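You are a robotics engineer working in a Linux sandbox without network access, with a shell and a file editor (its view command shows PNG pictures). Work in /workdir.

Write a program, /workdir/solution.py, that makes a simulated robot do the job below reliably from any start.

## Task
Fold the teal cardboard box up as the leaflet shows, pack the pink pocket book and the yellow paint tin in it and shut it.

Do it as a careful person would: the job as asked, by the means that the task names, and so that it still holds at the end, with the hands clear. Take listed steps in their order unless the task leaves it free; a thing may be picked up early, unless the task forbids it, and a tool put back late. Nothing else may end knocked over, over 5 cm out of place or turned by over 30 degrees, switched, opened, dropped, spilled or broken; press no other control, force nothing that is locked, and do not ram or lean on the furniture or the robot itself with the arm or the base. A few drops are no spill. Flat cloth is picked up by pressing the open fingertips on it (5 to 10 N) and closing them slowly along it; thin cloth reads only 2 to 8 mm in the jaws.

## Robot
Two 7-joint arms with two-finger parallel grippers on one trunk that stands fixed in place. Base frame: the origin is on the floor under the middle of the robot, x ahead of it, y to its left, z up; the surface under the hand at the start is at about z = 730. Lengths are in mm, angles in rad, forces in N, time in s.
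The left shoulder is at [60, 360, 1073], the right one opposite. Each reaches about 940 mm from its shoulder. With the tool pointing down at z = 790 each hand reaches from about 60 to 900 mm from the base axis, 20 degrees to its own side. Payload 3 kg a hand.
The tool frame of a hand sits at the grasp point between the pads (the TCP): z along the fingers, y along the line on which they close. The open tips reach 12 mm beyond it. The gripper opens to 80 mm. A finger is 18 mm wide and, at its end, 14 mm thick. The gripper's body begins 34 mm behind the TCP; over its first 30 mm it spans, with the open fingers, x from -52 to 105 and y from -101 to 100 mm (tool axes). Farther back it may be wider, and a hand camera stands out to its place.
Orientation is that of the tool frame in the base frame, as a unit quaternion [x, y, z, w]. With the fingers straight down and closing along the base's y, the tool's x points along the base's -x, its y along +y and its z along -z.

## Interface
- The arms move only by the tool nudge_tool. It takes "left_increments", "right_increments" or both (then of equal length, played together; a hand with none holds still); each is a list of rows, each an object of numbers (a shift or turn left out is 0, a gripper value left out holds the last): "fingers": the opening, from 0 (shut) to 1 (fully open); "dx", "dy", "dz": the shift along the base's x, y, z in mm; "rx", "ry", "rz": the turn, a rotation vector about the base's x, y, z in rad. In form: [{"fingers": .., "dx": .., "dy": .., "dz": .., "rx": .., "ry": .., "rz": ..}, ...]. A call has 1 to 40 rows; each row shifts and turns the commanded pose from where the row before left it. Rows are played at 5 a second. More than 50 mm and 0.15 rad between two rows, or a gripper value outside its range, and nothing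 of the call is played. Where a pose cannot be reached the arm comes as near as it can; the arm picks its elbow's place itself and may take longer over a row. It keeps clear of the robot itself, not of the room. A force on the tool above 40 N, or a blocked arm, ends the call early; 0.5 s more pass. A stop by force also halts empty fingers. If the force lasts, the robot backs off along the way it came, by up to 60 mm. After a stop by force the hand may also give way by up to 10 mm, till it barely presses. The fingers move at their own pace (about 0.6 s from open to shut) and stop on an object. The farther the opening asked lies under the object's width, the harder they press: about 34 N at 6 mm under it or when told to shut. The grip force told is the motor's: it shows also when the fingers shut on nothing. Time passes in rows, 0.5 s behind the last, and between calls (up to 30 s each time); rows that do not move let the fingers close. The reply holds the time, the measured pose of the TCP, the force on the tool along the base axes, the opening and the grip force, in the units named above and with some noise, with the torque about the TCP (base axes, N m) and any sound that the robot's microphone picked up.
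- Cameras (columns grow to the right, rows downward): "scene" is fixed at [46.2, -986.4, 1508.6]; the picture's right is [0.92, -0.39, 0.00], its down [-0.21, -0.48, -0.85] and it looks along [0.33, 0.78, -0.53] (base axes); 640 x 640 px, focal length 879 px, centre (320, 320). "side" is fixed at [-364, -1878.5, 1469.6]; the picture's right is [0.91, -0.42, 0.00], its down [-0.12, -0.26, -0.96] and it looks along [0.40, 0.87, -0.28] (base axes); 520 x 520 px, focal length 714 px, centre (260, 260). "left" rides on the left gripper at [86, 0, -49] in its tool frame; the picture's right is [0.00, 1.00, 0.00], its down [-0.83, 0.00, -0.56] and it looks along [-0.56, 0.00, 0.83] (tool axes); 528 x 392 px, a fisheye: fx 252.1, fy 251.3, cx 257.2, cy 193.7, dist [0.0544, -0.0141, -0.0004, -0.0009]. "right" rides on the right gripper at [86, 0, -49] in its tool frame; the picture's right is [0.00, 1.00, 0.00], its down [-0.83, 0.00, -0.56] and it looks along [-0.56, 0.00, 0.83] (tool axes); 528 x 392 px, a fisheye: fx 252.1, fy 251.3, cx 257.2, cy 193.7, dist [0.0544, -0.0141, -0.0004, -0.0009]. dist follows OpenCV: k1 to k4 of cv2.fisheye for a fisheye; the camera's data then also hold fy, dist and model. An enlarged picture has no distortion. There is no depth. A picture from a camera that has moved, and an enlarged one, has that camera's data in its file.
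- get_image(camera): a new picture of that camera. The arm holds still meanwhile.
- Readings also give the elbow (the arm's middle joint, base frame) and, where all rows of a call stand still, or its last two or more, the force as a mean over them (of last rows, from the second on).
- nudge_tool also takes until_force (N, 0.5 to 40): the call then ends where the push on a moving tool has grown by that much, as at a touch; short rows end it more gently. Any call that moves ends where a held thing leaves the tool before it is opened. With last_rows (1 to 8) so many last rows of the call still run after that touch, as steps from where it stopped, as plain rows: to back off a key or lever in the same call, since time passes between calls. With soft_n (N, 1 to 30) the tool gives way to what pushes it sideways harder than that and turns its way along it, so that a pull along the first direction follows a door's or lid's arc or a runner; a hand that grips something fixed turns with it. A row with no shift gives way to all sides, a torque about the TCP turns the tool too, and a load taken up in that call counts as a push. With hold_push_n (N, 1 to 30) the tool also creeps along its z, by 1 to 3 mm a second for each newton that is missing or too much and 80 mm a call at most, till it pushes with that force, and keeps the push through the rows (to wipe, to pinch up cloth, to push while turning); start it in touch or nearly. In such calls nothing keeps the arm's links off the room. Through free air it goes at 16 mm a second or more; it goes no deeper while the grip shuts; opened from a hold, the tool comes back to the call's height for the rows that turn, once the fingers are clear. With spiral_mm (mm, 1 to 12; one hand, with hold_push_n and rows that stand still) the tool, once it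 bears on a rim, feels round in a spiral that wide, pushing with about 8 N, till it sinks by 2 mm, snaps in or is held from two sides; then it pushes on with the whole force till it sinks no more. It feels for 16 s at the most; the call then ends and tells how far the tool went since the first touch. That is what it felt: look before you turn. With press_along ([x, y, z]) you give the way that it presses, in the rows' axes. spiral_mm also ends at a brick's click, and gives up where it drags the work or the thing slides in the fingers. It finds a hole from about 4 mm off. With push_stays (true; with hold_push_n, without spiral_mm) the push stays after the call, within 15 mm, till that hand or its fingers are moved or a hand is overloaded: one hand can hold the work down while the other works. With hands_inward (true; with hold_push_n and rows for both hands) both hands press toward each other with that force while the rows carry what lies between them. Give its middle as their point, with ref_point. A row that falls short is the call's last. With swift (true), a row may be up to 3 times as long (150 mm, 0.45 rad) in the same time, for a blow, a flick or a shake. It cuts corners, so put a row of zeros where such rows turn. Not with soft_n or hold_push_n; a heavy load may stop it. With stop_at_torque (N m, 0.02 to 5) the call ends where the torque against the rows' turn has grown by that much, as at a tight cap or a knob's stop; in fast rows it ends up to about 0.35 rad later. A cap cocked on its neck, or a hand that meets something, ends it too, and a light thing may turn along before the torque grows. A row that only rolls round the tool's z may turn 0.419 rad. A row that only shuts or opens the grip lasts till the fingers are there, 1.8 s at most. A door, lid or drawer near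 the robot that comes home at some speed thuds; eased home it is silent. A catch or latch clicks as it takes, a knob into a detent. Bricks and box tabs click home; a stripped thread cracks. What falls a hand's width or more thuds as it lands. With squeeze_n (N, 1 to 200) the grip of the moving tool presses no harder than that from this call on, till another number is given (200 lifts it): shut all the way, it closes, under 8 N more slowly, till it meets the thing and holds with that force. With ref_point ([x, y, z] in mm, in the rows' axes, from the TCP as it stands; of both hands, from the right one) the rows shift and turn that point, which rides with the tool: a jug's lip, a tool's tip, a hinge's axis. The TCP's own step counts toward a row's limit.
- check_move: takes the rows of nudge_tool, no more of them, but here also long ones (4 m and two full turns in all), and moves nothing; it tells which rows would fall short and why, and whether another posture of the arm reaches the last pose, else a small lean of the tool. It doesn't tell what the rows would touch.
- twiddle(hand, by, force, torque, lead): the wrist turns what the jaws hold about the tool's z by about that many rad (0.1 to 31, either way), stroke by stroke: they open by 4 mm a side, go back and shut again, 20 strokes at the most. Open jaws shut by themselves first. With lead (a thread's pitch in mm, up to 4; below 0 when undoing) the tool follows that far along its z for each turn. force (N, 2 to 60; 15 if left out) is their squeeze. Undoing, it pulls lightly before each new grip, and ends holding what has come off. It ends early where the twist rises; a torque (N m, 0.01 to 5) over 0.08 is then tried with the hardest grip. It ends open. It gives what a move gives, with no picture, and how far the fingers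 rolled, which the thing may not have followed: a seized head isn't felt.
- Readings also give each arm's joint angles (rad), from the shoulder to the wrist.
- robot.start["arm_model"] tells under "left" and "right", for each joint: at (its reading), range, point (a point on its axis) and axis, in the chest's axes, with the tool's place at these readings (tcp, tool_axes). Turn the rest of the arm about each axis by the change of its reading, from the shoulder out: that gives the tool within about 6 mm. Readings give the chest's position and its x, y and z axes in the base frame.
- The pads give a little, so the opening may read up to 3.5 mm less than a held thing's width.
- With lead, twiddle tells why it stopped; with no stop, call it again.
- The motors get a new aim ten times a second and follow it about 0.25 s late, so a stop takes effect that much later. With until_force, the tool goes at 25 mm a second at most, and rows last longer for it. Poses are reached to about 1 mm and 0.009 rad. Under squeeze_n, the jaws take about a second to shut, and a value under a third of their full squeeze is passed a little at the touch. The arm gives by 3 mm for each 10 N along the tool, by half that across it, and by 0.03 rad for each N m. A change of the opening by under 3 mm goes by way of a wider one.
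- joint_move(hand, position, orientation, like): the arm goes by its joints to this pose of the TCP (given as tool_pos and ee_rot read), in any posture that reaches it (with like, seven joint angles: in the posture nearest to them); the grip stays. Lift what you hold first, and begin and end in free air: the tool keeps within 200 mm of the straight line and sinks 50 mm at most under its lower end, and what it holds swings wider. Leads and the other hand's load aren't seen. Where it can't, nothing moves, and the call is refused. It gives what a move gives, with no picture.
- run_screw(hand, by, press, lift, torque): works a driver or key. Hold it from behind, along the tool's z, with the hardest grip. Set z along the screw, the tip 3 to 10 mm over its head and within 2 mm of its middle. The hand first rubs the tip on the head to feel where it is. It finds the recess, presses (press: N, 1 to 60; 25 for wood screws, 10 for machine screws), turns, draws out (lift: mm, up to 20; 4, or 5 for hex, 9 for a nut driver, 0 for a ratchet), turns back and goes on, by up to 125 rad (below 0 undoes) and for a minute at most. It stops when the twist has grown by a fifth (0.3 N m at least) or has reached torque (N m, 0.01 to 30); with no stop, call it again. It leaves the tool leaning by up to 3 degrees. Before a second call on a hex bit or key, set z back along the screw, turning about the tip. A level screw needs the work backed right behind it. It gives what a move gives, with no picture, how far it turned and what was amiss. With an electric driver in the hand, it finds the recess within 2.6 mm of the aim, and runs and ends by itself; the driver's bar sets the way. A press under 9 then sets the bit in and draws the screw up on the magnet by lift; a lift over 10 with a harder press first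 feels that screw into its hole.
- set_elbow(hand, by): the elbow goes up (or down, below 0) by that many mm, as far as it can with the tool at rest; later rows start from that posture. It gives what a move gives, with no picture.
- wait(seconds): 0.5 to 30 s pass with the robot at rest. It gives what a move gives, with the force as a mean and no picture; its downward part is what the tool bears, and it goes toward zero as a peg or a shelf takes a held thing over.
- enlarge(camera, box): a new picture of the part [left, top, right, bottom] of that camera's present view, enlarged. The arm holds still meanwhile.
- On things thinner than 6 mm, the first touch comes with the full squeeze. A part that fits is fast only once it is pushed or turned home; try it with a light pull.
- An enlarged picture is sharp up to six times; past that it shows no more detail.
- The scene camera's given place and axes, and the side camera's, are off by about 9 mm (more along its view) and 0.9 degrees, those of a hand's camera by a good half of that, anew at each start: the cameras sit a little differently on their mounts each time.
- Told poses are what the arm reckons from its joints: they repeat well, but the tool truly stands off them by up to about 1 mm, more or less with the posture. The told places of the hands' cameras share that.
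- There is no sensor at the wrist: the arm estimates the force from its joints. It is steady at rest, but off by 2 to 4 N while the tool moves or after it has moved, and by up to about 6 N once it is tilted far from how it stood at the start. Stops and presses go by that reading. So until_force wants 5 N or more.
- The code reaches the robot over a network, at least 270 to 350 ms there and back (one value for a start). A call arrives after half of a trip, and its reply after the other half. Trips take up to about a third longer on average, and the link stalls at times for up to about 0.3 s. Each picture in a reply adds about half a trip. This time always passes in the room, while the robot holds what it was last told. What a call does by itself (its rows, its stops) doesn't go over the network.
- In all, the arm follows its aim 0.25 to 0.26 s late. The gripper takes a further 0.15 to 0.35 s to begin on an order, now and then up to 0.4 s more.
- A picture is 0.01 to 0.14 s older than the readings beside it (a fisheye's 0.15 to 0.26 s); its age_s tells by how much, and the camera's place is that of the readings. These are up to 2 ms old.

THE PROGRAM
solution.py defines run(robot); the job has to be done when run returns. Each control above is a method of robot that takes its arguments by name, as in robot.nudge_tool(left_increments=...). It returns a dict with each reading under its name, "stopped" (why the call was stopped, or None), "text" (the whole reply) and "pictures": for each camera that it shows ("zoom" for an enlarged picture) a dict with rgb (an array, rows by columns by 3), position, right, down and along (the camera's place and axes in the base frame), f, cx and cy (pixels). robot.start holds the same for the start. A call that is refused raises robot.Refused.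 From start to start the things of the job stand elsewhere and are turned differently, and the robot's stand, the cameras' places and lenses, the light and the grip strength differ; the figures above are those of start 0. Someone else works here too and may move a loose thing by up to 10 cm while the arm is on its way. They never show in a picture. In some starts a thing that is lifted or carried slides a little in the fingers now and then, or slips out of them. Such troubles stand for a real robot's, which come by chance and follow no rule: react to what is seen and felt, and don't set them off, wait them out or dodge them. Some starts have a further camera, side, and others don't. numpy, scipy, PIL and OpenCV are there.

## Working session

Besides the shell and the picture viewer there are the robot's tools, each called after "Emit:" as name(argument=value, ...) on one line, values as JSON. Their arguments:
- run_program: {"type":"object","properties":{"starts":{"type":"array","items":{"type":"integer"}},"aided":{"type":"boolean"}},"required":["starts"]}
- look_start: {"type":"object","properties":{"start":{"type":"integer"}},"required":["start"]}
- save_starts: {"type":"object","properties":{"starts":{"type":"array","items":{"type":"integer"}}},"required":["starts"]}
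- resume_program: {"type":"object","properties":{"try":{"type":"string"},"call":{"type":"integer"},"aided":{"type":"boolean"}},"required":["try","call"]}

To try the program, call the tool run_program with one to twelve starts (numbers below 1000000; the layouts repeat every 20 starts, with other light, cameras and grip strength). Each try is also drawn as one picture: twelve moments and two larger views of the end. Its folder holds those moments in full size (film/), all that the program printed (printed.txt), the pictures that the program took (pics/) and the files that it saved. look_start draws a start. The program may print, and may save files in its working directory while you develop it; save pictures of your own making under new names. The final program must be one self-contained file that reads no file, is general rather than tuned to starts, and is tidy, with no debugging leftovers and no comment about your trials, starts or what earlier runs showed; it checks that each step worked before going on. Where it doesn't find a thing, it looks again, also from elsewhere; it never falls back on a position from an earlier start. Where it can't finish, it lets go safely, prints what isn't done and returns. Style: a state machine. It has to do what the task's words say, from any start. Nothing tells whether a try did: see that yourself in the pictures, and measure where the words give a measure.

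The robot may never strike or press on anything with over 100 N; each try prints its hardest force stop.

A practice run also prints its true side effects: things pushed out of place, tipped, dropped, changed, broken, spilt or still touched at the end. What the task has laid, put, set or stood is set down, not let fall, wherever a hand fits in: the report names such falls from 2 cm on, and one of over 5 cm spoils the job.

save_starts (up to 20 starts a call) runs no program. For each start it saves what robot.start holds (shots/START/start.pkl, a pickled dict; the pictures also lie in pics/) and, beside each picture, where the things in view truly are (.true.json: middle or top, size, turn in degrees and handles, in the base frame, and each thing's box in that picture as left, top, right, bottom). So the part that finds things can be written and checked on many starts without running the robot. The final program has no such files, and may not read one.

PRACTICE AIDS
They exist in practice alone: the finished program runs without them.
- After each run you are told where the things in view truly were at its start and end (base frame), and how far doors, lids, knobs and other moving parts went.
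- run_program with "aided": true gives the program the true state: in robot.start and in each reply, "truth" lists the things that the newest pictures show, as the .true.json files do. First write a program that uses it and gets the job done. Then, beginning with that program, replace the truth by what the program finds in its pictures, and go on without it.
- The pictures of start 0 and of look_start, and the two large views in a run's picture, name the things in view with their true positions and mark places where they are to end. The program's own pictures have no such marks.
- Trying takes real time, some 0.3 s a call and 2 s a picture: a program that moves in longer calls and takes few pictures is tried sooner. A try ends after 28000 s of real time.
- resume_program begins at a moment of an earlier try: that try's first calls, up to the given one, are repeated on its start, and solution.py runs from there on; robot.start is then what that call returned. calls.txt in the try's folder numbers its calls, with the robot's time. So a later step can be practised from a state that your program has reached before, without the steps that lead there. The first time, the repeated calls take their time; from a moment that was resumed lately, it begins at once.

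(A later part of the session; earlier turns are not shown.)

```bash
cd /workdir; cat p/a_head.py p/b_box.py p/d_room.py p/e_arms.py; cat ml.py
```

```text
"""Fold the teal mailer box, pack the pocket book and the paint tin in it, and shut it.

Lengths are in mm and angles in degrees. The box frame has its origin on the table under the
middle of the box's floor, x away from the robot, y toward the lid and z up. It is mirrored when
the lid lies to the robot's right, so one description of each step serves both cases. FRONT is
the hand on the front wall's side and BACK the hand on the lid's side.
"""
import re
from collections import Counter, namedtuple
from contextlib import suppress
from enum import Enum

import cv2
import numpy as np
from scipy.ndimage import map_coordinates
from scipy.optimize import least_squares
from scipy.spatial.distance import cdist
from scipy.spatial.transform import Rotation

X, Y, Z = np.eye(3)
NEAR, FAR = -1, 1
FRONT, BACK = -1, 1
RIGHT, LEFT = -1, 1
TABLE_Z = 730.0
CARD = 3.0


def vec(*numbers):
    return np.array(numbers, float)


def cos(angle):
    return np.cos(np.radians(angle))


def sin(angle):
    return np.sin(np.radians(angle))


def wrap(angle, period=360):
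    return (angle + period / 2) % period - period / 2


def turn(axis, angle):
    """Matrix of a turn about a unit axis."""
    return cv2.Rodrigues(np.radians(angle) * vec(*axis))[0]


# ---------------------------------------------------------------- the box's shape

class Panel:
    """A flat, convex part of the blank. Its outline begins with the two ends of its crease."""

    def __init__(self, parent, outline):
        self.parent = parent
        self.corners = np.array([(x, y, CARD / 2) for x, y in outline])
        edges = np.roll(self.corners, -1, 0) - self.corners
        lengths = np.linalg.norm(edges, axis=1)
        normals = np.cross(edges, Z) / lengths[:, None]
        self.normals = normals * np.sign((self.corners[0] - self.corners.mean(0)) @ normals[0])
        self.axis = np.cross(Z, self.normals[0])
        marks = [(i, along / length) for i, length in enumerate(lengths)
                 for along in np.linspace(3, length - 3, int(length / 6))]
        self.rim = np.array([self.corners[i] + share * edges[i] for i, share in marks])
        self.rim_normals = np.array([self.normals[i] for i, _ in marks])


def symmetric(half):
    """Outline of a panel on the blank's long axis, from the half with positive x."""
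    mirrored = [(-x, y) for x, y in half]
    return mirrored[:1] + half + mirrored[:0:-1]


def blank_panels():
    panels = {
        'floor': Panel(None, symmetric([(81.5, -76.6), (81.5, 76.7)])),
        'front': Panel('floor', symmetric([(82.7, -76.6), (82.7, -124.6)])),
        'top': Panel('front', symmetric([(78.5, -124.6), (78.5, -131.3)])),
        'inner': Panel('top', symmetric([(78.5, -131.3), (76.2, -177.2)])),
        'back': Panel('floor', symmetric([(82.7, 76.7), (82.7, 124.6)])),
        'lid': Panel('back', symmetric([(77.5, 124.6), (77.5, 267.6)])),
        'flap': Panel('lid', symmetric([(72, 267.6), (60.5, 307.5)])),
    }
    for side in (NEAR, FAR):
        for name, parent, outline in (
                (('side', side), 'floor', [(81.5, -73), (81.5, 73), (129.5, 73), (129.5, -73)]),
                (('ear', side, FRONT), ('side', side),
                 [(85, -73), (128, -73), (128, -112), (117.5, -132.7), (85, -132.7)]),
                (('ear', side, BACK), ('side', side),
                 [(85, 73), (128, 73), (128, 108.5), (118, 128.2), (85, 128.2)]),
                (('tab', side), 'inner', [(29, -177.2), (61, -177.2), (60, -180.2), (30, -180.2)]),
                (('wing', side), 'lid',
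                 [(77.5, 260.8), (77.5, 130.6), (86, 132), (100, 144.8), (117.5, 174), (117.5, 245.3)])):
            panels[name] = Panel(parent, [(side * x, y) for x, y in outline])
    return panels


PANELS = blank_panels()


class Box:
    """Where the box lies ('x', 'y', 'yaw') and how far each panel is folded."""

    def __init__(self, state):
        self.state = {**dict.fromkeys(PANELS, 0.0), **state}
        self.origin = vec(state['x'], state['y'], TABLE_Z)
        self.mirror = 1 if cos(state['yaw']) > 0 else -1
        self.axes = turn(Z, state['yaw']) @ np.diag([self.mirror, 1, 1])

    def __getitem__(self, name):
        return self.state[name]

    def changed(self, values):
        return Box({**self.state, **dict(values)})

    def to_base(self, points):
        return self.origin + points @ self.axes.T

    def from_base(self, points):
        return (points - self.origin) @ self.axes

    def frames(self):
        """For each panel, the turn and shift that take its flat points to the base frame."""
        frames = {None: (self.axes, self.origin)}
        for name, panel in PANELS.items():
            axes, shift = frames[panel.parent]
            folded = axes @ turn(panel.axis, self[name])
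            frames[name] = folded, shift + (axes - folded) @ panel.corners[0]
        return frames

    def corners(self):
        frames = self.frames()
        return np.concatenate([panel.corners @ frames[name][0].T + frames[name][1]
                               for name, panel in PANELS.items()])

    def cast(self, eye, rays):
        """How far each ray goes to the card, and whether it meets a teal face or a cut edge."""
        depth, teal = np.full(len(rays), np.inf), np.zeros(len(rays), bool)
        frames = self.frames()
        for name, panel in PANELS.items():
            axes, shift = frames[name]
            normals = np.vstack([Z, -Z, panel.normals])
            offsets = np.r_[CARD, 0, np.sum(panel.normals * panel.corners, 1)]
            speed = rays @ axes @ normals.T + 1e-12
            reach = (offsets - normals @ ((eye - shift) @ axes)) / speed
            entries = np.where(speed < 0, reach, 0)
            entry = entries.max(1)
            hit = (entry < np.where(speed > 0, reach, np.inf).min(1)) & (entry < depth)
            depth[hit] = entry[hit]
            teal[hit] = np.isin(entries[hit].argmax(1), PRINTED[name])
        return depth, teal


def printed_faces(name):
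    """Faces of a panel's slab that are teal: its two sides and the edges that are creases."""
    panel = PANELS[name]
    children = [child for child in PANELS.values() if child.parent == name]
    return [0, 1, 2] + [2 + np.argmin(panel.normals @ child.normals[0]) for child in children]


PRINTED = {name: printed_faces(name) for name in PANELS}




# ---------------------------------------------------------------- things on the table

CELL = 3
Table = namedtuple('Table', 'near far right left leaflet')
Item = namedtuple('Item', 'name length width height colour')
Spot = namedtuple('Spot', 'place yaw whole')


def pink(red, green, blue):
    return (green < 0.75 * red - 3) & (blue > 1.02 * green)


def yellow(red, green, blue):
    return (blue < 0.52 * green - 3) & (green > 0.78 * red) & (green < 1.1 * red)


BOOK = Item('pocket book', 110, 54, 21, pink)
TIN = Item('paint tin', 100, 48, 19, yellow)


def lattice(xs, ys, z=0):
    return np.stack(np.meshgrid(xs, ys, [z], indexing='ij'), -1)[:, :, 0]


GRID = lattice(np.arange(120, 1020, CELL), np.arange(-420, 660, CELL), TABLE_Z)


def largest_patch(mask, operation, size):
    mask = cv2.morphologyEx(mask.astype(np.uint8), operation, np.ones((size, size), np.uint8))
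    _, labels = cv2.connectedComponents(mask)
    return labels == 1 + np.argmax(np.bincount(labels.ravel(), minlength=2)[1:])


def search_box(views, box, yaws):
    """Rough pose of the box, by matching its footprint to a map of the table; or None."""
    points = GRID + CARD * Z
    votes = sum(view.sees(points) * (2 * view.sample(view.teal, view.project(points)) - 1)
                for view in views)
    half = 320 // CELL
    votes = np.pad(np.clip(votes, -1, 1), half).astype(np.float32)
    best, found = 0.6, None
    for yaw in yaws:
        frames = box.changed({'x': 0, 'y': 0, 'yaw': yaw}).frames()
        shape = np.zeros((2 * half + 1, 2 * half + 1), np.float32)
        for name, panel in PANELS.items():
            corners = (panel.corners @ frames[name][0].T + frames[name][1])[:, 1::-1] / CELL + half
            cv2.fillConvexPoly(shape, np.round(corners).astype(np.int32), 1)
        _, score, _, (column, row) = cv2.minMaxLoc(cv2.matchTemplate(votes, shape, cv2.TM_CCORR))
        if score / shape.sum() > best:
            best = score / shape.sum()
            found = box.changed({'x': GRID[row, column, 0], 'y': GRID[row, column, 1], 'yaw': yaw})
    return found


def span(share, places):
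    """The ends of the stretch over which most of the map shows the table."""
    total = np.cumsum(share - 0.75)
    last = np.argmax(total - np.minimum.accumulate(total))
    return places[np.argmin(total[:last + 1])] + CELL, places[last]


def survey_table(views):
    """The edges of the table's free part, and points along the foot of the leaflet that stands on it; or None."""
    bare, covered, paper = np.zeros((3, *GRID.shape[:2]), bool)
    for view in views:
        red, green, blue = (cv2.GaussianBlur(part, (0, 0), 1) + 1 for part in view.colours(GRID))
        tint, seen = np.log(np.stack([green / red, blue / green], -1)), view.sees(GRID)
        wood = seen & np.all(np.abs(tint - (-0.07, -0.35)) < (0.13, 0.17), -1)
        if wood.any():
            tint -= np.median(tint[wood], 0)
            bare |= seen & np.all(np.abs(tint) < (0.05, 0.12), -1)
            covered |= seen & (np.all(tint > (0.25, 0.15), -1) | pink(red, green, blue) | yellow(red, green, blue))
            paper |= seen & np.all(np.abs(tint - (0.12, 0.32)) < (0.12, 0.16), -1)
    xs, ys = GRID[:, 0, 0], GRID[0, :, 1]
    top = largest_patch(bare | covered, cv2.MORPH_CLOSE, 5)
    near, _ = span(top[:, np.abs(ys - 100) < 350].mean(1), xs)
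    right, left = span(top[np.abs(xs - near - 150) <= 150].mean(0), ys)
    if left - right < 600:
        return None
    paper &= ~bare & (xs[:, None] > near + 250) & (ys > right) & (ys < left - 60)
    paper = largest_patch(paper, cv2.MORPH_OPEN, 3)
    columns = np.flatnonzero(paper.any(0))
    foot = GRID[paper.argmax(0)[columns], columns]
    far = np.min(foot[:, 0] + np.maximum(0, np.abs(foot[:, 1]) - 170) / 4, initial=np.inf)
    return Table(near, far, right, left, foot[foot[:, 0] < far + 100])


def measure(view, item, table, level, glare):
    """The item's spot, by its colour once that share of the white is taken out; or None."""
    def patch(points, gap):
        colours = view.colours(points)
        mask = item.colour(*colours - glare * colours.min(0)) & view.sees(points, margin=0)
        mask &= (points[..., 0] > table.near - 30) & (points[..., 1] > table.right + 10)
        return points[largest_patch(mask, cv2.MORPH_CLOSE, gap)]

    rough = patch(GRID + (level + item.height) * Z, 5)
    if len(rough) * CELL ** 2 < 0.15 * item.length * item.width:
        return None
    fine = patch(rough.mean(0) + lattice(np.arange(-90, 90), np.arange(-90, 90)), 15)
    middle, size, yaw = cv2.minAreaRect(fine[:, :2].astype(np.float32))
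    if size[0] < size[1]:
        size, yaw = size[::-1], yaw + 90
    place, axes = vec(*middle, TABLE_Z + level), turn(Z, yaw)[:, :2]
    true_size = vec(item.length, item.width)
    excess, eye = size - true_size, (view.eye - place) @ axes
    flanks = np.sign(eye) * (np.abs(eye) > true_size / 2) * np.maximum(excess, 0)
    return Spot(place - axes @ flanks / 2, yaw, bool(np.all((excess > -7) & (excess < 16))))


def locate(view, item, table, level=0):
    """Where the item lies on a surface at that height, and whether all its top shows; or None."""
    spot = measure(view, item, table, level, 0)
    for glare in 0.25, 0.45:
        if spot and not spot.whole:
            paler = measure(view, item, table, level, glare)
            spot = paler if paler and paler.whole else spot
    return spot


def footprint(item, spot, margin=0):
    """Points that cover the item where it lies."""
    length, width = item.length / 2 + margin, item.width / 2 + margin
    points = lattice(np.linspace(-length, length, 9), np.linspace(-width, width, 5))
    return spot.place + points.reshape(-1, 3) @ turn(Z, spot.yaw).T


# ---------------------------------------------------------------- the arms

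TIP = 12.2          # from the TCP to the end of a finger
FINGER = 13.5       # thickness of a fingertip
AJAR = 6            # opening of a hand that pushes
FAST = 40           # mm in a row, through free air
ELBOW_ROOM = {LEFT: 390, RIGHT: 450}    # from the robot's middle
USUAL_POSTURE = vec(0.3, 0.3, 0.3, 2.2, 0, 0.7, -0.8)
MIDDLE = vec(0, 0, TIP)
NOSE = vec(-9, 0, TIP)
ROOM = Box({'x': 0, 'y': 0, 'yaw': 0})

Pose = namedtuple('Pose', 'place axes width step', defaults=(None, FAST))


class Trouble(Exception):
    """A step did not go as planned."""


def aim(camera, lean_x=0, lean_y=0):
    """Axes of a hand that points down, its camera on that bearing, its body leaning toward +x and +y."""
    x = vec(cos(camera), sin(camera), 0)
    y = np.cross(x, Z)
    lean = vec(lean_x, lean_y, 0)
    return turn(np.cross(Z, y), lean @ y) @ turn(np.cross(Z, x), lean @ x) @ np.stack([x, y, -Z], 1)


def abreast(hand, lean=12, lean_x=0):
    """Axes of a hand that turns its flat side to the other hand and leans away from it."""
    return aim(90 * hand, lean_x, lean * hand)


class Tip:
    """A hand's attitude and opening, with the point of its fingertips that meets the work."""

    def __init__(self, axes, width, point=None):
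        lowest = vec(-8.3 * np.clip(20 * axes[2, 0], -1, 1), 0, TIP)
        self.axes, self.width, self.point = axes, width, lowest if point is None else point

    def flank(self, toward, thickness=FINGER):
        """The same hand, touching with the outside of the finger that lies that way."""
        aside = np.sign(self.axes[:, 1] @ toward) * (self.width / 2 + thickness)
        return Tip(self.axes, self.width, self.point + aside * Y)

    def at(self, place, step=FAST, width=None):
        width = self.width if width is None else width
        return Pose(vec(*place) - self.axes @ self.point, self.axes, width, step)

    def land(self, place, depth):
        """A way down onto a surface that slows as it nears and ends pressing that deep."""
        stages = (30, FAST), (7, 12), (1, 3), (-depth, 1.5)
        return [self.at(vec(*place) + height * Z, step) for height, step in stages]


def interpolate(start, goals):
    """One pose for each row of the way through the goals."""
    poses = []
    for goal in goals:
        shift, twist = goal.place - start.place, Rotation.from_matrix(goal.axes @ start.axes.T).as_rotvec()
        count = max(1, int(np.ceil(max(np.linalg.norm(shift) / goal.step, np.linalg.norm(twist) / 0.13))))
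        poses += [Pose(start.place + share * shift, cv2.Rodrigues(share * twist)[0] @ start.axes, goal.width)
                  for share in np.arange(1, count + 1) / count]
        start = goal
    return poses


def skeleton(model, angles):
    """Points on an arm's joints, and the pose of its tool, in the chest's frame."""
    axes, shift, points = np.eye(3), 0, []
    for point, axis, change in zip(model['point'], model['axis'], angles - model['at']):
        points.append(axes @ point + shift)
        axes = axes @ turn(axis, np.degrees(change))
        shift = points[-1] - axes @ point
    return points, Pose(axes @ model['tcp'] + shift, axes @ np.transpose(model['tool_axes']))


def posture(model, pose, splay):
    """Joint angles for a pose in the chest's frame, with the wrist swung outward by about that angle."""
    outward, (low, high) = np.sign(model['point'][0][1]), np.transpose(model['range'])

    def misfit(angles):
        points, tool = skeleton(model, angles)
        wrist = tool.axes[:, :2] @ ((points[5] - tool.place) @ tool.axes[:, :2])
        return np.r_[tool.place - pose.place, 200 * (tool.axes - pose.axes).ravel(),
                     0.1 * (wrist[:2] - np.linalg.norm(wrist) * vec(-cos(splay), outward * sin(splay))),
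                     0.3 * max(0, outward * points[3][1] - ELBOW_ROOM[outward]), 0.7 * (angles - USUAL_POSTURE),
                     100 * np.maximum(0, 0.12 - np.minimum(angles - low, high - angles))]

    return least_squares(misfit, USUAL_POSTURE).x


class Arms:
    """Moves the hands through poses given in a frame, which is a box or the ROOM."""

    def __init__(self, robot):
        self.robot, self.readings, self.frame = robot, dict(robot.start), ROOM
        self.models = robot.start['arm_model']
        self.mounts = {arm: np.zeros(6) for arm in ('left', 'right')}
        self.aims = {arm: self.reading(arm) for arm in self.mounts}
        self.clicks = 0

    def call(self, control, **arguments):
        reply = getattr(self.robot, control)(**arguments)
        self.readings.update(reply)
        self.clicks += reply['text'].count('click')
        return reply

    def arm(self, hand):
        return 'left' if hand * self.frame.mirror == LEFT else 'right'

    def reading(self, arm):
        axes = Rotation.from_quat(self.readings[arm + '_ee_rot']).as_matrix()
        return Pose(vec(*self.readings[arm + '_tool_pos']), axes, self.readings[arm + '_width'])

    def to_base(self, pose):
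        axes = self.frame.axes @ pose.axes * (1, self.frame.mirror, 1)
        return pose._replace(place=self.frame.to_base(pose.place), axes=axes)

    def from_base(self, pose):
        axes = self.frame.axes.T @ pose.axes * (1, self.frame.mirror, 1)
        return pose._replace(place=self.frame.from_base(pose.place), axes=axes)

    def aimed(self, hand):
        return self.from_base(self.aims[self.arm(hand)])

    def measured(self, hand):
        return self.from_base(self.reading(self.arm(hand)))

    def touch(self, hand, tip):
        pose = self.measured(hand)
        return pose.place + pose.axes @ tip.point

    def force(self, hand):
        return vec(*self.readings[self.arm(hand) + '_force']) @ self.frame.axes

    def shifted(self, hand, shift, step=FAST, width=None):
        pose = self.aimed(hand)
        return Pose(pose.place + shift, pose.axes, pose.width if width is None else width, step)

    def rise(self, hand, height, width=None):
        """A way straight up off the work, slow at first, to that height or more."""
        lift = max(12, height - self.aimed(hand).place[2])
        return [self.shifted(hand, 12 * Z, 4, width), self.shifted(hand, lift * Z, 25, width)]

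    def rows(self, arm, poses):
        rows = []
        for pose in poses:
            last, self.aims[arm] = self.aims[arm], pose
            twist = Rotation.from_matrix(pose.axes @ last.axes.T).as_rotvec()
            values = map(float, [*(pose.place - last.place), *twist, np.clip(pose.width / 80, 0, 1)])
            rows.append(dict(zip(('dx', 'dy', 'dz', 'rx', 'ry', 'rz', 'fingers'), values)))
        return rows

    def go(self, ways, patience=4, **options):
        """Move each hand through its poses, taking the way up again after a passing stop.

        Gives True if the way ended early at a touch that until_force asked for.
        """
        paths = {self.arm(hand): interpolate(self.aims[self.arm(hand)], map(self.to_base, way))
                 for hand, way in ways.items()}
        stuck_with = np.inf
        while any(paths.values()):
            left = max(map(len, paths.values()))
            paths = {arm: path + path[-1:] * (left - len(path)) for arm, path in paths.items()}
            rows = {arm + '_increments': self.rows(arm, path[:40]) for arm, path in paths.items()}
            reply = self.call('nudge_tool', **rows, **options)
            halt = re.search(r'stopped in row (\d+)|\(row (\d+):.*short by', reply['text'])
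            if not (halt or reply['stopped']):
                paths = {arm: path[40:] for arm, path in paths.items()}
                continue
            played = min(int(halt[1] or halt[2]) if halt else 40, left) - 1
            paths = {arm: paths[arm][played:] if arm in paths else [pose] for arm, pose in self.aims.items()}
            self.aims = {arm: self.reading(arm)._replace(width=path[0].width) for arm, path in paths.items()}
            if 'until_force' in options:
                return True
            brushed = 'left the tool' in reply['text']
            if patience <= 0 or not brushed and left - played >= stuck_with:
                raise Trouble(reply['stopped'] or 'a pose is out of reach')
            patience, stuck_with = patience - (0.5 if brushed else 1), left - played
            returns = {arm: interpolate(self.aims[arm], [path[0]._replace(step=5)]) for arm, path in paths.items()}
            count = max(map(len, returns.values()))
            paths = {arm: (returns[arm] + path[:1] * count)[:count] + path[1:] for arm, path in paths.items()}
        return False

    def splay(self, hand, angle):
        """Swing the wrist outward by that angle, if it is far from it. The hand must be well clear of things."""
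        arm = self.arm(hand)
        pose = self.aims[arm]
        like = posture(self.models[arm], pose._replace(place=pose.place - self.readings['chest position']), angle)
        if np.abs(like - self.readings[arm + '_joint angles']).max() > 0.1:
            with suppress(self.robot.Refused):
                reply = self.call('joint_move', hand=arm, position=pose.place.tolist(), like=like.tolist(),
                                  orientation=Rotation.from_matrix(pose.axes).as_quat().tolist())
                if reply['stopped']:
                    self.aims = {arm: self.reading(arm)._replace(width=old.width) for arm, old in self.aims.items()}
                    raise Trouble(reply['stopped'])

    def wait(self, seconds):
        self.call('wait', seconds=seconds)

    def view(self, hand):
        arm = self.arm(hand)
        picture = self.call('get_image', camera=arm)['pictures'][arm]
        return View(arm, picture, self.reading(arm), self.mounts[arm])

    def views(self):
        return [self.view(FRONT), self.view(BACK)]
import sys,os,re,subprocess
from concurrent.futures import ThreadPoolExecutor as T
NF={0:(240,600),1:(288,700),2:(336,732),3:(240,633),4:(330,711),5:(288,699),6:(192,621),7:(240,648),8:(333,672),9:(384,780),10:(240,624),11:(288,680),12:(240,558),13:(426,801),14:(189,556),15:(336,700),16:(333,687),17:(420,790),18:(235,600),19:(420,800)}
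def f(s):
    t=subprocess.run(['python3','/workdir/mock.py','%d/%d'%NF[s],'1',os.environ.get('GAP','10')],env={**os.environ,'LAY':str(s),'WALL':os.environ.get('WALL','520'),'OMP_NUM_THREADS':'1'},capture_output=True,text=True);o=[]
    for l in (t.stdout+t.stderr).split('\n'):
        if 'Error' in l or 'Not done' in l or 'File' in l or 'Could' in l: o.append(l)
        m=re.match(r'([A-Z]+) \[(.*?)\] (.*)',l)
        if m:
            g=[int(x) for x in re.findall(r' (-?\d+) \w+/',m[3])]
            o.append(m[1][:4]+''.join('-+'[x[0]!='-'] for x in m[2].split(', ') if x in('1','-1'))+(':%d'%min(g) if g else '')+''.join(re.findall(r'Y\d+\S*',l)).lower()+('U' if re.search("'(left|right)'|bad",l) else ''))
    return '%d %s'%(s,' '.join(o))
for r in T(2).map(f,list(map(int,sys.argv[1:])) or range(20)): print(r[:300])
```

View /workdir/runs/096_start2011/film.png

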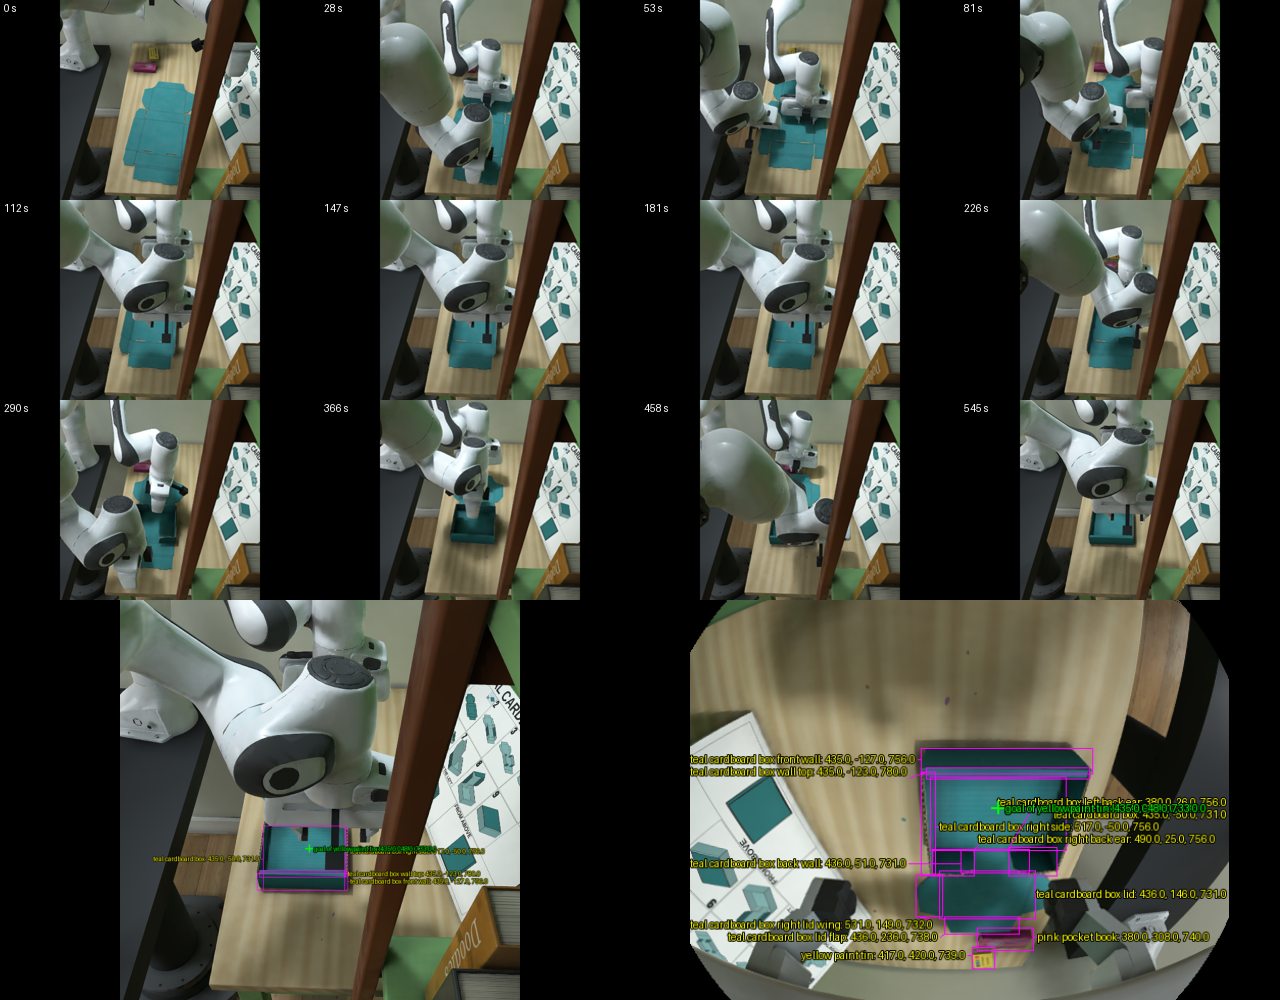

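View /workdir/runs/096_start2011/pics/288_left.png

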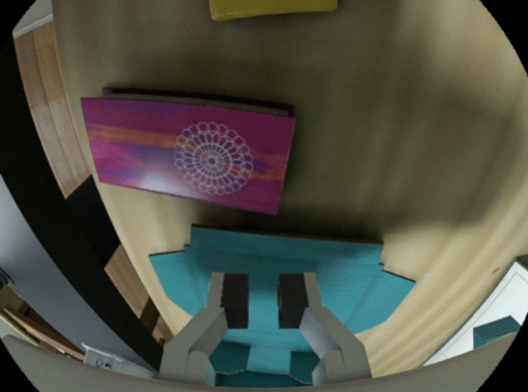

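```bash
cd /workdir; cat c.sh; ./c.sh 096_start2011 283 300 | cut -c1-420
```

```text
#!/bin/bash
# c.sh RUN from to : the log between two calls
cd /workdir; awk -v a=$2 -v b=$3 '/^  [0-9]/{n=$1} n>=a && n<=b' runs/$1/log.txt | cut -c1-${W:-230}awk: fatal: cannot open file `runs/096_start2011/log.txt' for reading: No such file or directory
```

```bash
cd /workdir; sed -n 283,300p runs/096_start2011/calls.txt | cut -c1-700; cat p/c_view.py; cat build.py
```

```text
# ---------------------------------------------------------------- pictures

class View:
    """A picture of a hand camera, with the hand's pose and the correction of the camera's mount."""

    def __init__(self, arm, picture, hand, mount):
        self.arm, self.picture, self.hand = arm, picture, hand
        self.rgb = cv2.GaussianBlur(picture['rgb'].astype(np.float32), (0, 0), 0.6)
        red, green, blue = np.moveaxis(self.rgb, -1, 0)
        self.cyan = (green + blue) / 2 - 0.76 * red
        self.teal = ((np.minimum(green, blue) > 1.4 * red + 4)
                     & (blue > 0.7 * green) & (green > 0.7 * blue))
        self.remount(mount)

    def remount(self, mount):
        told = np.stack([self.picture[key] for key in ('right', 'down', 'along')], 1)
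        self.eye = self.picture['position'] + told @ mount[:3]
        self.axes = told @ cv2.Rodrigues(np.radians(mount[3:]))[0]

    def project(self, points):
        local = (points - self.eye) @ self.axes
        radius = np.hypot(local[..., 0], local[..., 1]) + 1e-9
        angle = np.minimum(np.arctan2(radius, local[..., 2]), 1.5)
        bent = angle * np.polyval([*self.picture['dist'][::-1], 1], angle ** 2)
        centre = vec(self.picture['cx'], self.picture['cy']) - 0.5
        focal = vec(self.picture['f'], self.picture['fy'])
        return local[..., :2] * (bent / radius)[..., None] * focal + centre

    def sees(self, points, margin=4):
        """Which points lie in the picture and are not behind the camera's own hand."""
        rays = points - self.eye
        pixels = self.project(points)
        seen = np.all((pixels > 4) & (pixels < vec(*self.teal.shape[::-1]) - 5), -1)
        seen &= rays @ self.axes[:, 2] > cos(59) * np.linalg.norm(rays, axis=-1)
        eye, rays = (self.eye - self.hand.place) @ self.hand.axes, rays @ self.hand.axes
        for plane in (10, -10):
            reach = (plane - eye[0]) / np.minimum(rays[..., 0], -1e-6)
            across = np.abs(eye[1] + reach * rays[..., 1]) - self.hand.width / 2
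            along = eye[2] + reach * rays[..., 2]
            finger = (along < 13 + margin) & (across > -margin) & (across < 20 + margin - along / 3)
            seen &= ~(finger | (along < -28))
        return seen

    def sample(self, image, pixels):
        return map_coordinates(image.astype(np.float32), [pixels[..., 1], pixels[..., 0]],
                               order=1, mode='nearest')

    def colours(self, points):
        pixels = self.project(points)
        return np.stack([self.sample(self.rgb[..., i], pixels) for i in range(3)])


class Outline:
    """Points on the rims of the box's teal faces in one view, and the edges found near them."""

    def __init__(self, view, box, reach):
        self.view = view
        frames = box.frames()
        owner, flat, outward = [], [], []
        for index, (name, panel) in enumerate(PANELS.items()):
            axes, shift = frames[name]
            for face in (-1, 1):
                owner += [index] * len(panel.rim)
                flat.append(panel.rim + face * CARD / 2 * Z)
                outward.append(np.cross(panel.rim_normals, Z) @ axes.T)
        self.owner, self.flat = np.array(owner), np.concatenate(flat)
        points = self.points(frames)
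        rays = points - view.eye
        aside = np.cross(rays, np.concatenate(outward))
        aside *= 0.5 / np.linalg.norm(aside, axis=1, keepdims=True)
        depths, teals = zip(*(box.cast(view.eye, rays + way * aside) for way in (1, -1)))
        aside *= np.where(teals[0], -1, 1)[:, None]
        keep = (teals[0] != teals[1]) & (np.minimum(*depths) > 0.97) & view.sees(points)
        pixels = view.project(points)
        normals = view.project(points + aside) - pixels
        scale = np.linalg.norm(normals, axis=1, keepdims=True) + 1e-9
        keep &= ~box.cast(view.eye, rays + aside / scale * 1.8)[1]
        keep &= box.cast(view.eye, rays - aside / scale * 2.5)[1]
        self.expected = self.owner[keep]
        self.normals = (normals / scale)[keep]
        self.targets, found = self.search(pixels[keep], self.normals, reach)
        self.owner, self.flat = self.owner[keep][found], self.flat[keep][found]
        self.normals, self.targets = self.normals[found], self.targets[found]

    def search(self, pixels, normals, reach):
        """Where along each normal the teal falls off most sharply, and whether it does at all."""
        steps = np.arange(-reach - 2, reach + 2.1, 0.5)
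        cyan = self.view.sample(self.view.cyan, pixels[:, None] + steps[:, None] * normals[:, None])
        teal = self.view.sample(self.view.teal, pixels[:, None] + steps[:, None] * normals[:, None])
        fall = cyan[:, 2:-4] - cyan[:, 4:-2]
        before, middle, after = fall[:, :-2], fall[:, 1:-1], fall[:, 2:]
        share = 1 - np.maximum(np.minimum(cyan[:, 6:-2], cyan[:, 8:]), 0) / np.maximum(cyan[:, :-8], 1)
        edge = (middle >= before) & (middle > after) & (teal[:, :-8] > 0.5) & (share > 0.4)
        best = np.argmax(edge * (share + 1 - 0.4 * np.abs(steps[4:-4]) / reach), 1)
        at = np.arange(len(pixels)), best
        peak = 0.25 * (after[at] - before[at]) / (2 * middle[at] - before[at] - after[at] + 1e-9)
        return pixels + (steps[4:-4][best] + peak)[:, None] * normals, edge[at]

    def points(self, frames):
        axes, shifts = (np.array([frames[name][i] for name in PANELS]) for i in (0, 1))
        return np.einsum('nij,nj->ni', axes[self.owner], self.flat) + shifts[self.owner]

    def errors(self, frames):
        return np.sum((self.view.project(self.points(frames)) - self.targets) * self.normals, 1)


MOUNT_DOUBT = vec(6, 6, 6, 0.5, 0.5, 0.5)
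POSE_DOUBT = {'x': 20, 'y': 20, 'yaw': 10}


def fit_box(views, box, doubt, mounts=None, reaches=(12, 7, 4, 2)):
    """Fit the entries of the box named in doubt, and the cameras' mounts if they are given.

    Gives the box and the share of its expected outline that the pictures bear out.
    """
    names, arms = list(doubt), list(mounts or ())
    prior = np.r_[[box[name] for name in names], np.zeros(len(MOUNT_DOUBT) * len(arms))]
    spread = np.r_[list(doubt.values()), np.tile(MOUNT_DOUBT, len(arms))]
    values = np.concatenate([prior[:len(names)]] + [mounts[arm] for arm in arms])

    def adopt(values):
        if arms:
            mounts.update(zip(arms, values[len(names):].reshape(len(arms), -1)))
            for view in views:
                view.remount(mounts[view.arm])
        return box.changed(zip(names, values))

    def misfit(values, outlines, scale):
        frames = adopt(values).frames()
        errors = np.concatenate([outline.errors(frames) for outline in outlines]) / scale
        return np.r_[np.sign(errors) * np.sqrt(np.log1p(errors ** 2)) * scale, (values - prior) / spread]

    for reach in reaches:
        outlines = [Outline(view, adopt(values), reach) for view in views]
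        values = least_squares(misfit, values, x_scale=spread, args=(outlines, reach / 4),
                               max_nfev=12, xtol=1e-6, ftol=1e-4).x
    box = adopt(values)
    agreed = sum(np.sum(np.abs(outline.errors(box.frames())) < 1.2) for outline in outlines)
    return box, agreed / max(30, sum(len(outline.expected) for outline in outlines))


def stray_card(view, box, table):
    """The area of the table around the box that looks teal although the box should not cover it."""
    points = box.to_base(lattice(np.arange(-170, 171, 5), np.arange(-230, 361, 5)).reshape(-1, 3))
    teal = view.sample(cv2.erode(view.teal.astype(np.uint8), np.ones((7, 7), np.uint8)), view.project(points))
    before_leaflet = points[:, 0] < table.leaflet[:, 0].min(initial=np.inf)
    points = points[view.sees(points) & (teal > 0.5) & before_leaflet]
    return 25 * np.isinf(box.cast(view.eye, points - view.eye)[0]).sum()


def likeliest(views, boxes):
    """The box whose outline the pictures bear out best; the first, if there is little to choose."""
    def support(box):
        outlines = [Outline(view, box, 3) for view in views]
        return sum(len(outline.owner) - 0.5 * len(outline.expected) for outline in outlines) + 3 * (box is boxes[0])

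    return max(boxes, key=support)
"""build.py [final] [from=RUN:CALL] [until=STATE,..] [limit=n] [x=file]"""
import sys,glob,pickle,base64
o=dict(a.split('=') if '=' in a else (a,1) for a in sys.argv[1:])
s=''.join(open(f).read() for f in sorted(glob.glob('/workdir/p/*.py')))
if 'final' not in o:
    saved=None;n=0
    if 'from' in o:
        d,n=o['from'].split(':');n=int(n);f=open(glob.glob('/workdir/runs/%s*'%d if '_' not in d else '/workdir/runs/'+d)[0]+'/states.pkl','rb')
        try:
            while True:
                k,st=pickle.load(f)
                if k==n: saved=base64.b64encode(pickle.dumps(st)).decode()
        except EOFError: pass
        assert saved
    s+='\nSAVED=%r\nN0=%d\nUNTIL=%r\nLIMIT=%s\n'%(saved,n,o.get('until','').split(','),o.get('limit',9))+open('/workdir/dev.py').read()
    if 'x' in o: s+=open('/workdir/src/%s.py'%o['x']).read()
open('/workdir/solution.py','w').write(s);compile(s,'solution.py','exec')
```

```bash
cd /workdir; wc -l runs/096_start2011/calls.txt; tail -22 runs/096_start2011/calls.txt | cut -c1-300; cat mock.py | head -150; cat dev.py
```

```text
257 runs/096_start2011/calls.txt
236 511.2 s get_image
237 514.5 s nudge_tool
238 516.0 s nudge_tool
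239 517.3 s nudge_tool
240 519.1 s nudge_tool
241 521.0 s nudge_tool
242 521.4 s get_image
243 521.8 s get_image
244 525.6 s joint_move
245 527.4 s nudge_tool
246 527.7 s get_image
247 528.2 s get_image
248 531.4 s nudge_tool
249 532.8 s nudge_tool
250 534.5 s nudge_tool
251 536.2 s nudge_tool
252 537.8 s nudge_tool
253 539.4 s nudge_tool
254 541.7 s nudge_tool
255 543.5 s nudge_tool
256 543.8 s get_image
257 544.3 s get_image
"""dry run of the job with ideal perception: Python errors, reach and arm gaps. mock.py x0 mirror [gap]"""
import sys,os,pickle,glob,numpy as np
sys.path.insert(0,'/workdir')
import kin,clear
from scipy.spatial.transform import Rotation as Rot
for f in sorted(glob.glob('/workdir/p/*.py')): exec(compile(open(f).read(),f,'exec'))
near,foot=map(float,sys.argv[1].split('/'));x0=near+160;mir=int(sys.argv[2]);GAP=float(sys.argv[3]) if len(sys.argv)>3 else 12
st=pickle.load(open('/workdir/shots/16/start.pkl','rb'))
WALL=float(os.environ.get('WALL',545))
class R:
    class Refused(Exception): pass
    def __init__(s): s.start=st;s.s={k:v for k,v in st.items() if k!='pictures'};s.s.update(text='',stopped=None);s.t=0;s.n=0;s.out=[]
    def nudge_tool(s,**k):
        n=max(len(k.get(h+'_increments',[])) for h in('left','right'));best=(999,);s.n+=1;bad=set()
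        for i in range(n):
            for h in('left','right'):
                if h+'_increments' not in k: continue
                w=k[h+'_increments'][i];d=[w[a] for a in('dx','dy','dz')];r=[w[a] for a in('rx','ry','rz')]
                assert np.linalg.norm(d)<50 and np.linalg.norm(r)<.15
                s.s[h+'_tool_pos']=np.array(s.s[h+'_tool_pos'])+d
                Q=Rot.from_rotvec(r)*Rot.from_quat(s.s[h+'_ee_rot']);s.s[h+'_ee_rot']=Q.as_quat()
                s.s[h+'_width']=80*w['fingers'] or s.shut
                s.s[h+'_joint angles'],e=kin.ik(h,s.s[h+'_joint angles'],s.s[h+'_tool_pos'],Q.as_matrix())
                if e>1e-3:
                    q=s.s[h+'_joint angles'];s.s[h+'_joint angles'],e=kin.ik(h,q,s.s[h+'_tool_pos'],Q.as_matrix(),W=1.*(np.minimum(q-kin.LO,kin.HI-q)>1e-3))
                if e>2e-3: bad.add(h)
                if h=='left' and (i%3==2 or i==n-1) and clear.cloud(h,s.s[h+'_joint angles'],80)[0][:,1::2].sum(1).max()>WALL: bad.add('elbow');s.ymax=max(getattr(s,'ymax',0),clear.cloud(h,s.s[h+'_joint angles'],80)[0][:,1::2].sum(1).max())
            if i%2 or i==n-1:
                c,nn=clear.cloud('right',s.s['right_joint angles'],80);dd=np.hypot(np.maximum(0,near+205-c[:,0]),np.maximum(0,c[:,1]+340))-c[:,3]+14*(np.array(nn)=='fore')
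                if dd.min()<float(os.environ.get("SHELF",8)): s.shelf=min(getattr(s,'shelf',0) or (99,),(dd.min(),nn[dd.argmin()],s.n))
            if i%3==2 or i==n-1: best=min(best,clear.gap(s.s['left_joint angles'],s.s['left_width'],s.s['right_joint angles'],s.s['right_width'])+(i+1,n))
        if bad: s.out.append('c%d %s unreachable'%(s.n,bad))
        if best[0]<GAP and not {best[1],best[2]}<={'body','block'}: s.out.append('c%d %.0f %s/%s @%d/%d'%(s.n,*best))
        s.t+=.9+.2*n
        if os.environ.get('Q'): s.out.append('c%d%s'%(s.n,np.round(s.s[os.environ['Q']+'_joint angles'][:4],2)))
        return dict(s.s)
    def joint_move(s,hand,position,orientation,like):
        h=hand;s.s[h+'_tool_pos']=np.array(position);s.s[h+'_ee_rot']=orientation;s.t+=2
        s.s[h+'_joint angles'],e=kin.ik(h,like,position,Rot.from_quat(orientation).as_matrix())
        if e>2e-3 or np.abs(s.s[h+'_joint angles']-like).max()>.2: s.out.append('JM %s bad'%h)
        g=clear.gap(s.s['left_joint angles'],s.s['left_width'],s.s['right_joint angles'],s.s['right_width'])
        if g[0]<max(GAP,12) and GAP>-99: s.out.append('JM %s %.0f %s/%s'%(h,*g))
        if os.environ.get('V'): s.out.append('%s%s'%(h[0],np.round(like,1)))
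        return dict(s.s)
    def wait(s,seconds): s.t+=seconds;return dict(s.s)
r=R();r.prev='';job=Job(r);r.shut=3
job.box=Box({'x':x0+30,'y':0,'yaw':20 if mir>0 else 160});job.table=Table(near,foot,-310,542,np.array([[foot,y,730] for y in range(-150,200,10)]))
job.spots={BOOK:Spot(vec(x0-20,465,730),-47,True),TIN:Spot(vec(x0+110,350,730),100,True)}
Arms.view=lambda s,h:None
def fit_box(views,box,*a,**k): return box,1
def stray_card(*a): return 0
def likeliest(v,b): return b[0]
def locate(v,item,*a): return job.spots[item]
def search_box(v,b,y): return b
_p=Crease.pick;Crease.pick=lambda s,**k:_p(s,**k) or True
if os.environ.get('LAY'):
    import json;T={}
    for f in glob.glob('/workdir/shots/%s/pics/*.true.json'%os.environ['LAY']):
        d=json.load(open(f));T.update({t['name']:t for t in (d if isinstance(d,list) else d.get('things',d))})
    job.spots={i:Spot(vec(*T[n]['centre'][:2],730),T[n]['yaw'],True) for i,n in((BOOK,'pink pocket book'),(TIN,'yellow paint tin'))}
    b=T['teal cardboard box'];job.box=Box({'x':b['centre'][0],'y':b['centre'][1],'yaw':b['yaw']})
if os.environ.get('NOPACK'):
    job.packed={BOOK,TIN};job.spots={i:berth(job.box,SLOTS[i]) for i in job.packed};in_the_way=lambda *a:False;in_box=lambda *a:True
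def wrapped(state):
    f=getattr(job,state.name.lower())
    def g(*a):
        r.n=0;r.out=[];r.shut=a[0].width if state.name=='CARRY' else 3
        if state.name=='LATCH' and job.attempts[Step(state)]>1: job.arms.clicks=2
        o=f(*a)
        if getattr(r,'ymax',0): r.out.append('Y%.0f'%r.ymax);r.ymax=0
        if getattr(r,'shelf',0): r.out.append('Y0[%.0f,%s,c%d]'%r.shelf);r.shelf=0
        nm='I'+r.prev if state.name=='INSPECT' else state.name;r.prev=state.name
        if r.out: print(nm,[getattr(x,'name',x) for x in a],'; '.join(r.out))
        return o
    setattr(job,state.name.lower(),g)
for state in State:
    if state is not State.DONE: wrapped(state)
if os.environ.get('SS'): SPLAY_BY_SHELF=(0,1),(float(os.environ['SS']),)*2
if os.environ.get('AB'): ASIDE[State.BACK]=int(os.environ['AB'])
if os.environ.get('FLIP'): job.box=job.box.changed({'yaw':job.box['yaw']+180})
job.run();print('%.0f s'%r.t,sum(job.attempts.values()),'steps')


# ================================================================ development harness
import pickle,base64,time,traceback,builtins
np.set_printoptions(precision=1,suppress=True,linewidth=220)
LOG=open('log.txt','w');TRACE=open('trace.pkl','wb');STATES=open('states.pkl','wb')
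def log(*a): builtins.print(*a,file=LOG,flush=True)
def print(*a): log('!!',*a)
def short(n): return n[:2] if isinstance(n,str) else n[0][0]+''.join('NF'[(n[1]+1)//2])+(''.join('fb'[(n[2]+1)//2]) if len(n)>2 else '')
def truebox(T):
    T={k.replace('teal cardboard box','').strip() or 'box':v for k,v in T.items()}
    if 'box' not in T: return None
    b=T['box'];M={'left side':(-81.5,0),'right side':(81.5,0),'front wall':(0,-76.6),'back wall':(0,76.7)}
    if abs(T.get('back wall',{}).get('now',9))<2:
        M['lid']=(0,124.6)
        if abs(T.get('lid',{}).get('now',9))<2: M['lid flap']=(0,267.6)
    if abs(T.get('front wall',{}).get('now',9))<1: M['wall top']=(0,-124.6);M['inner wall']=(0,-131.3)
    a=np.array([0j]+[complex(*M[k]) for k in M if k in T]);q=np.array([complex(*b['centre'][:2])]+[complex(*T[k]['pivot'][:2]) for k in M if k in T])
    e=np.sum((q-q.mean())*np.conj(a-a.mean()))+3000*np.exp(1j*np.radians(b['yaw']));e/=abs(e);o=q.mean()-e*a.mean()
    st={'x':o.real,'y':o.imag,'yaw':np.degrees(np.angle(e))};m=1 if e.real>0 else -1
    N={'front wall':'front','wall top':'top','inner wall':'inner','back wall':'back','lid':'lid','lid flap':'flap'}
    for w,s in(('left',-m),('right',m)): N.update({w+' side':('side',s),w+' front ear':('ear',s,-1),w+' back ear':('ear',s,1),w+' lid wing':('wing',s)})
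    for k,n in N.items():
        if k in T: st[n]=T[k]['now']
    st['tilt']=b['tilt'];st['z']=b['centre'][2]-731
    return st
class Halt(BaseException): pass
class Spy:
    def __init__(s,robot):
        s.robot=robot;s.start=robot.start;s.Refused=robot.Refused;s.n=N0;s.T={};s.tb={};s.shown={};s.job=None;s.note(robot.start)
    def note(s,r):
        T={t['name']:t for t in r.get('truth',[])};s.T.update(T);s.tb.update(truebox(T) or {})
    def __getattr__(s,name):
        def call(**k):
            r=getattr(s.robot,name)(**k);s.n+=1;s.note(r);A=s.job.arms
            pickle.dump((name,k,{**{a:b for a,b in r.items() if a!='pictures'},'n':s.n}),TRACE);TRACE.flush()
            if name in('nudge_tool','wait','set_elbow','joint_move'):
                A.readings.update(r);o='  %d'%s.n
                for h in(FRONT,BACK):
                    if k.get('hand')==A.arm(h): o+=' JM %s %s dq %.2f t%.0f'%(k['hand'],vec(*r[k['hand']+'_joint angles']),np.abs(vec(*k['like'])-r[k['hand']+'_joint angles']).max(),r['clock'])
                    if A.arm(h)+'_increments' in k or np.abs(A.force(h)).max()>5:
                        o+=' %s%s e%s F%s w%.0f'%('fb'[h>0],np.round(A.measured(h).place).astype(int),A.measured(h).place-A.aimed(h).place,np.round(A.force(h)).astype(int),A.measured(h).width)
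                ch={n:v for n,v in s.tb.items() if abs(v-s.shown.get(n,0))>.9};s.shown.update(ch)
                ex=[l for l in r['text'].split('\n') if not l.startswith(('left_','right_','left joints','right joints','clock','chest','head','stops so','hardest','taken'))]
                log(re.sub(r'\[ +','[',re.sub(r'(?<=\S)  +',' ',o)),'|',*['%s=%.*f'%(short(n),n in('back','lid') and abs(v)<10,v) for n,v in ch.items()],*['## '+l[:170] for l in ex if l])
            return r
        return call
def plain(o):
    if isinstance(o,Item): return ('@item',o.name)
    if isinstance(o,State): return ('@state',o.name)
    if isinstance(o,Box): return ('@box',o.state)
    if isinstance(o,tuple) and hasattr(o,'_fields'): return ('@nt',type(o).__name__,tuple(map(plain,o)))
    if isinstance(o,dict): return type(o)({plain(k):plain(v) for k,v in o.items()})
    if isinstance(o,(list,tuple,set)): return type(o)(map(plain,o))
    return o
def unplain(o):
    if isinstance(o,tuple) and o and isinstance(o[0],str) and o[0][0]=='@':
        return {'@item':lambda:BOOK if o[1]==BOOK.name else TIN,'@state':lambda:State[o[1]],'@box':lambda:Box(o[1]),'@nt':lambda:globals()[o[1]](*map(unplain,o[2]))}[o[0]]()
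    if isinstance(o,dict): return type(o)({unplain(k):unplain(v) for k,v in o.items()})
    if isinstance(o,(list,tuple,set)): return type(o)(map(unplain,o))
    return o
_fit=fit_box
def fit_box(views,box,doubt,*a,**k):
    t=time.process_time();b,share=_fit(views,box,doubt,*a,**k)
    log('    fit %d share %.2f moved %.1f (%.1fs)'%(len(doubt),share,distance(b,box),time.process_time()-t));return b,share
_stray=stray_card
def stray_card(*a):
    s=_stray(*a)
    if s>600: log('!! stray',s)
    return s
def snap(job,tag,cam='scene',at=(0,0,20),half=150):
    from PIL import Image
    A=job.arms;c=A.call('get_image',camera=cam)['pictures'][cam];d=job.box.to_base(vec(*at))-c['position'];z=d@c['along']
    k=half*c['f']/z;W=c['rgb'].shape[1];u=np.clip(d@c['right']/z*c['f']+c['cx'],k,W-k);v=np.clip(d@c['down']/z*c['f']+c['cy'],k,W-k)
    Image.fromarray(A.call('enlarge',camera=cam,box=[int(u-k),int(v-k),int(u+k),int(v+k)])['pictures']['zoom']['rgb']).save('s%03d_%s.png'%(A.robot.n,tag))
def run(robot):
    global JOB
    spy=Spy(robot);step=Step(State.SURVEY)
    if SAVED:
        step,J,A=unplain(pickle.loads(base64.b64decode(SAVED)));spy.start={**A['readings'],**robot.start}
    JOB=job=spy.job=Job(spy)
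    if SAVED: vars(job).update(J);vars(job.arms).update(A);job.attempts[step]-=1
    def wrapped(state):
        f=getattr(job,state.name.lower())
        def g(*a):
            A={k:v for k,v in vars(job.arms).items() if k!='robot'};A['readings']={k:v for k,v in A['readings'].items() if k not in('pictures','truth')}
            pickle.dump((spy.n,plain((Step(state,a),{k:v for k,v in vars(job).items() if k!='arms' and not callable(v)},A))),STATES);STATES.flush()
            log('== %d t=%.0f %s %s'%(spy.n,job.arms.readings['clock'],state.name,[getattr(x,'name',x) for x in a] or ''))
            if state.name in UNTIL or (state.name not in('INSPECT','FIND') and job.attempts[Step(state,a)]>LIMIT+2*(state.name in('SIDE','SLIDE','PLACE'))): raise Halt
            r=f(*a);b=job.box
            if state.name in('INSPECT','SURVEY'):
                T=spy.tb
                log('   seen',*['%s=%.1f'%(short(n),v)+('(%+.1f)'%wrap(v-T[n]) if n in T and abs(wrap(v-T[n]))>(.6 if n in('x','y','yaw') else 1.5) else '') for n,v in b.state.items() if v or abs(T.get(n,0))>2],'elb',np.round(vec(*job.arms.readings['left_elbow'])[1]),np.round(vec(*job.arms.readings['right_elbow'])[1]))
                if state.name=='SURVEY': log('   table',vec(*job.table[:4]),'goal',work_pose(b,job.table).origin,[(s and (s.place[:2],round(s.yaw),s.whole)) for s in job.spots.values()])
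            if state.name=='FIND':
                s=job.spots[a[0]];t=spy.T.get({BOOK:'pink ',TIN:'yellow '}[a[0]]+a[0].name)
                log('   spot',s.place,'in box',b.from_base(s.place),'yaw %.1f'%wrap(s.yaw-b['yaw'],180),t and ('err',s.place[:2]-t['centre'][:2],round(wrap(s.yaw-t['yaw'],180),1),t['tilt']))
            return r
        setattr(job,state.name.lower(),g)
    for state in State:
        if state is not State.DONE: wrapped(state)
    try:
        if 'experiment' in globals(): experiment(job)
        else: job.run(step)
    except Halt: log('halted')
    except Exception: log(traceback.format_exc())
```

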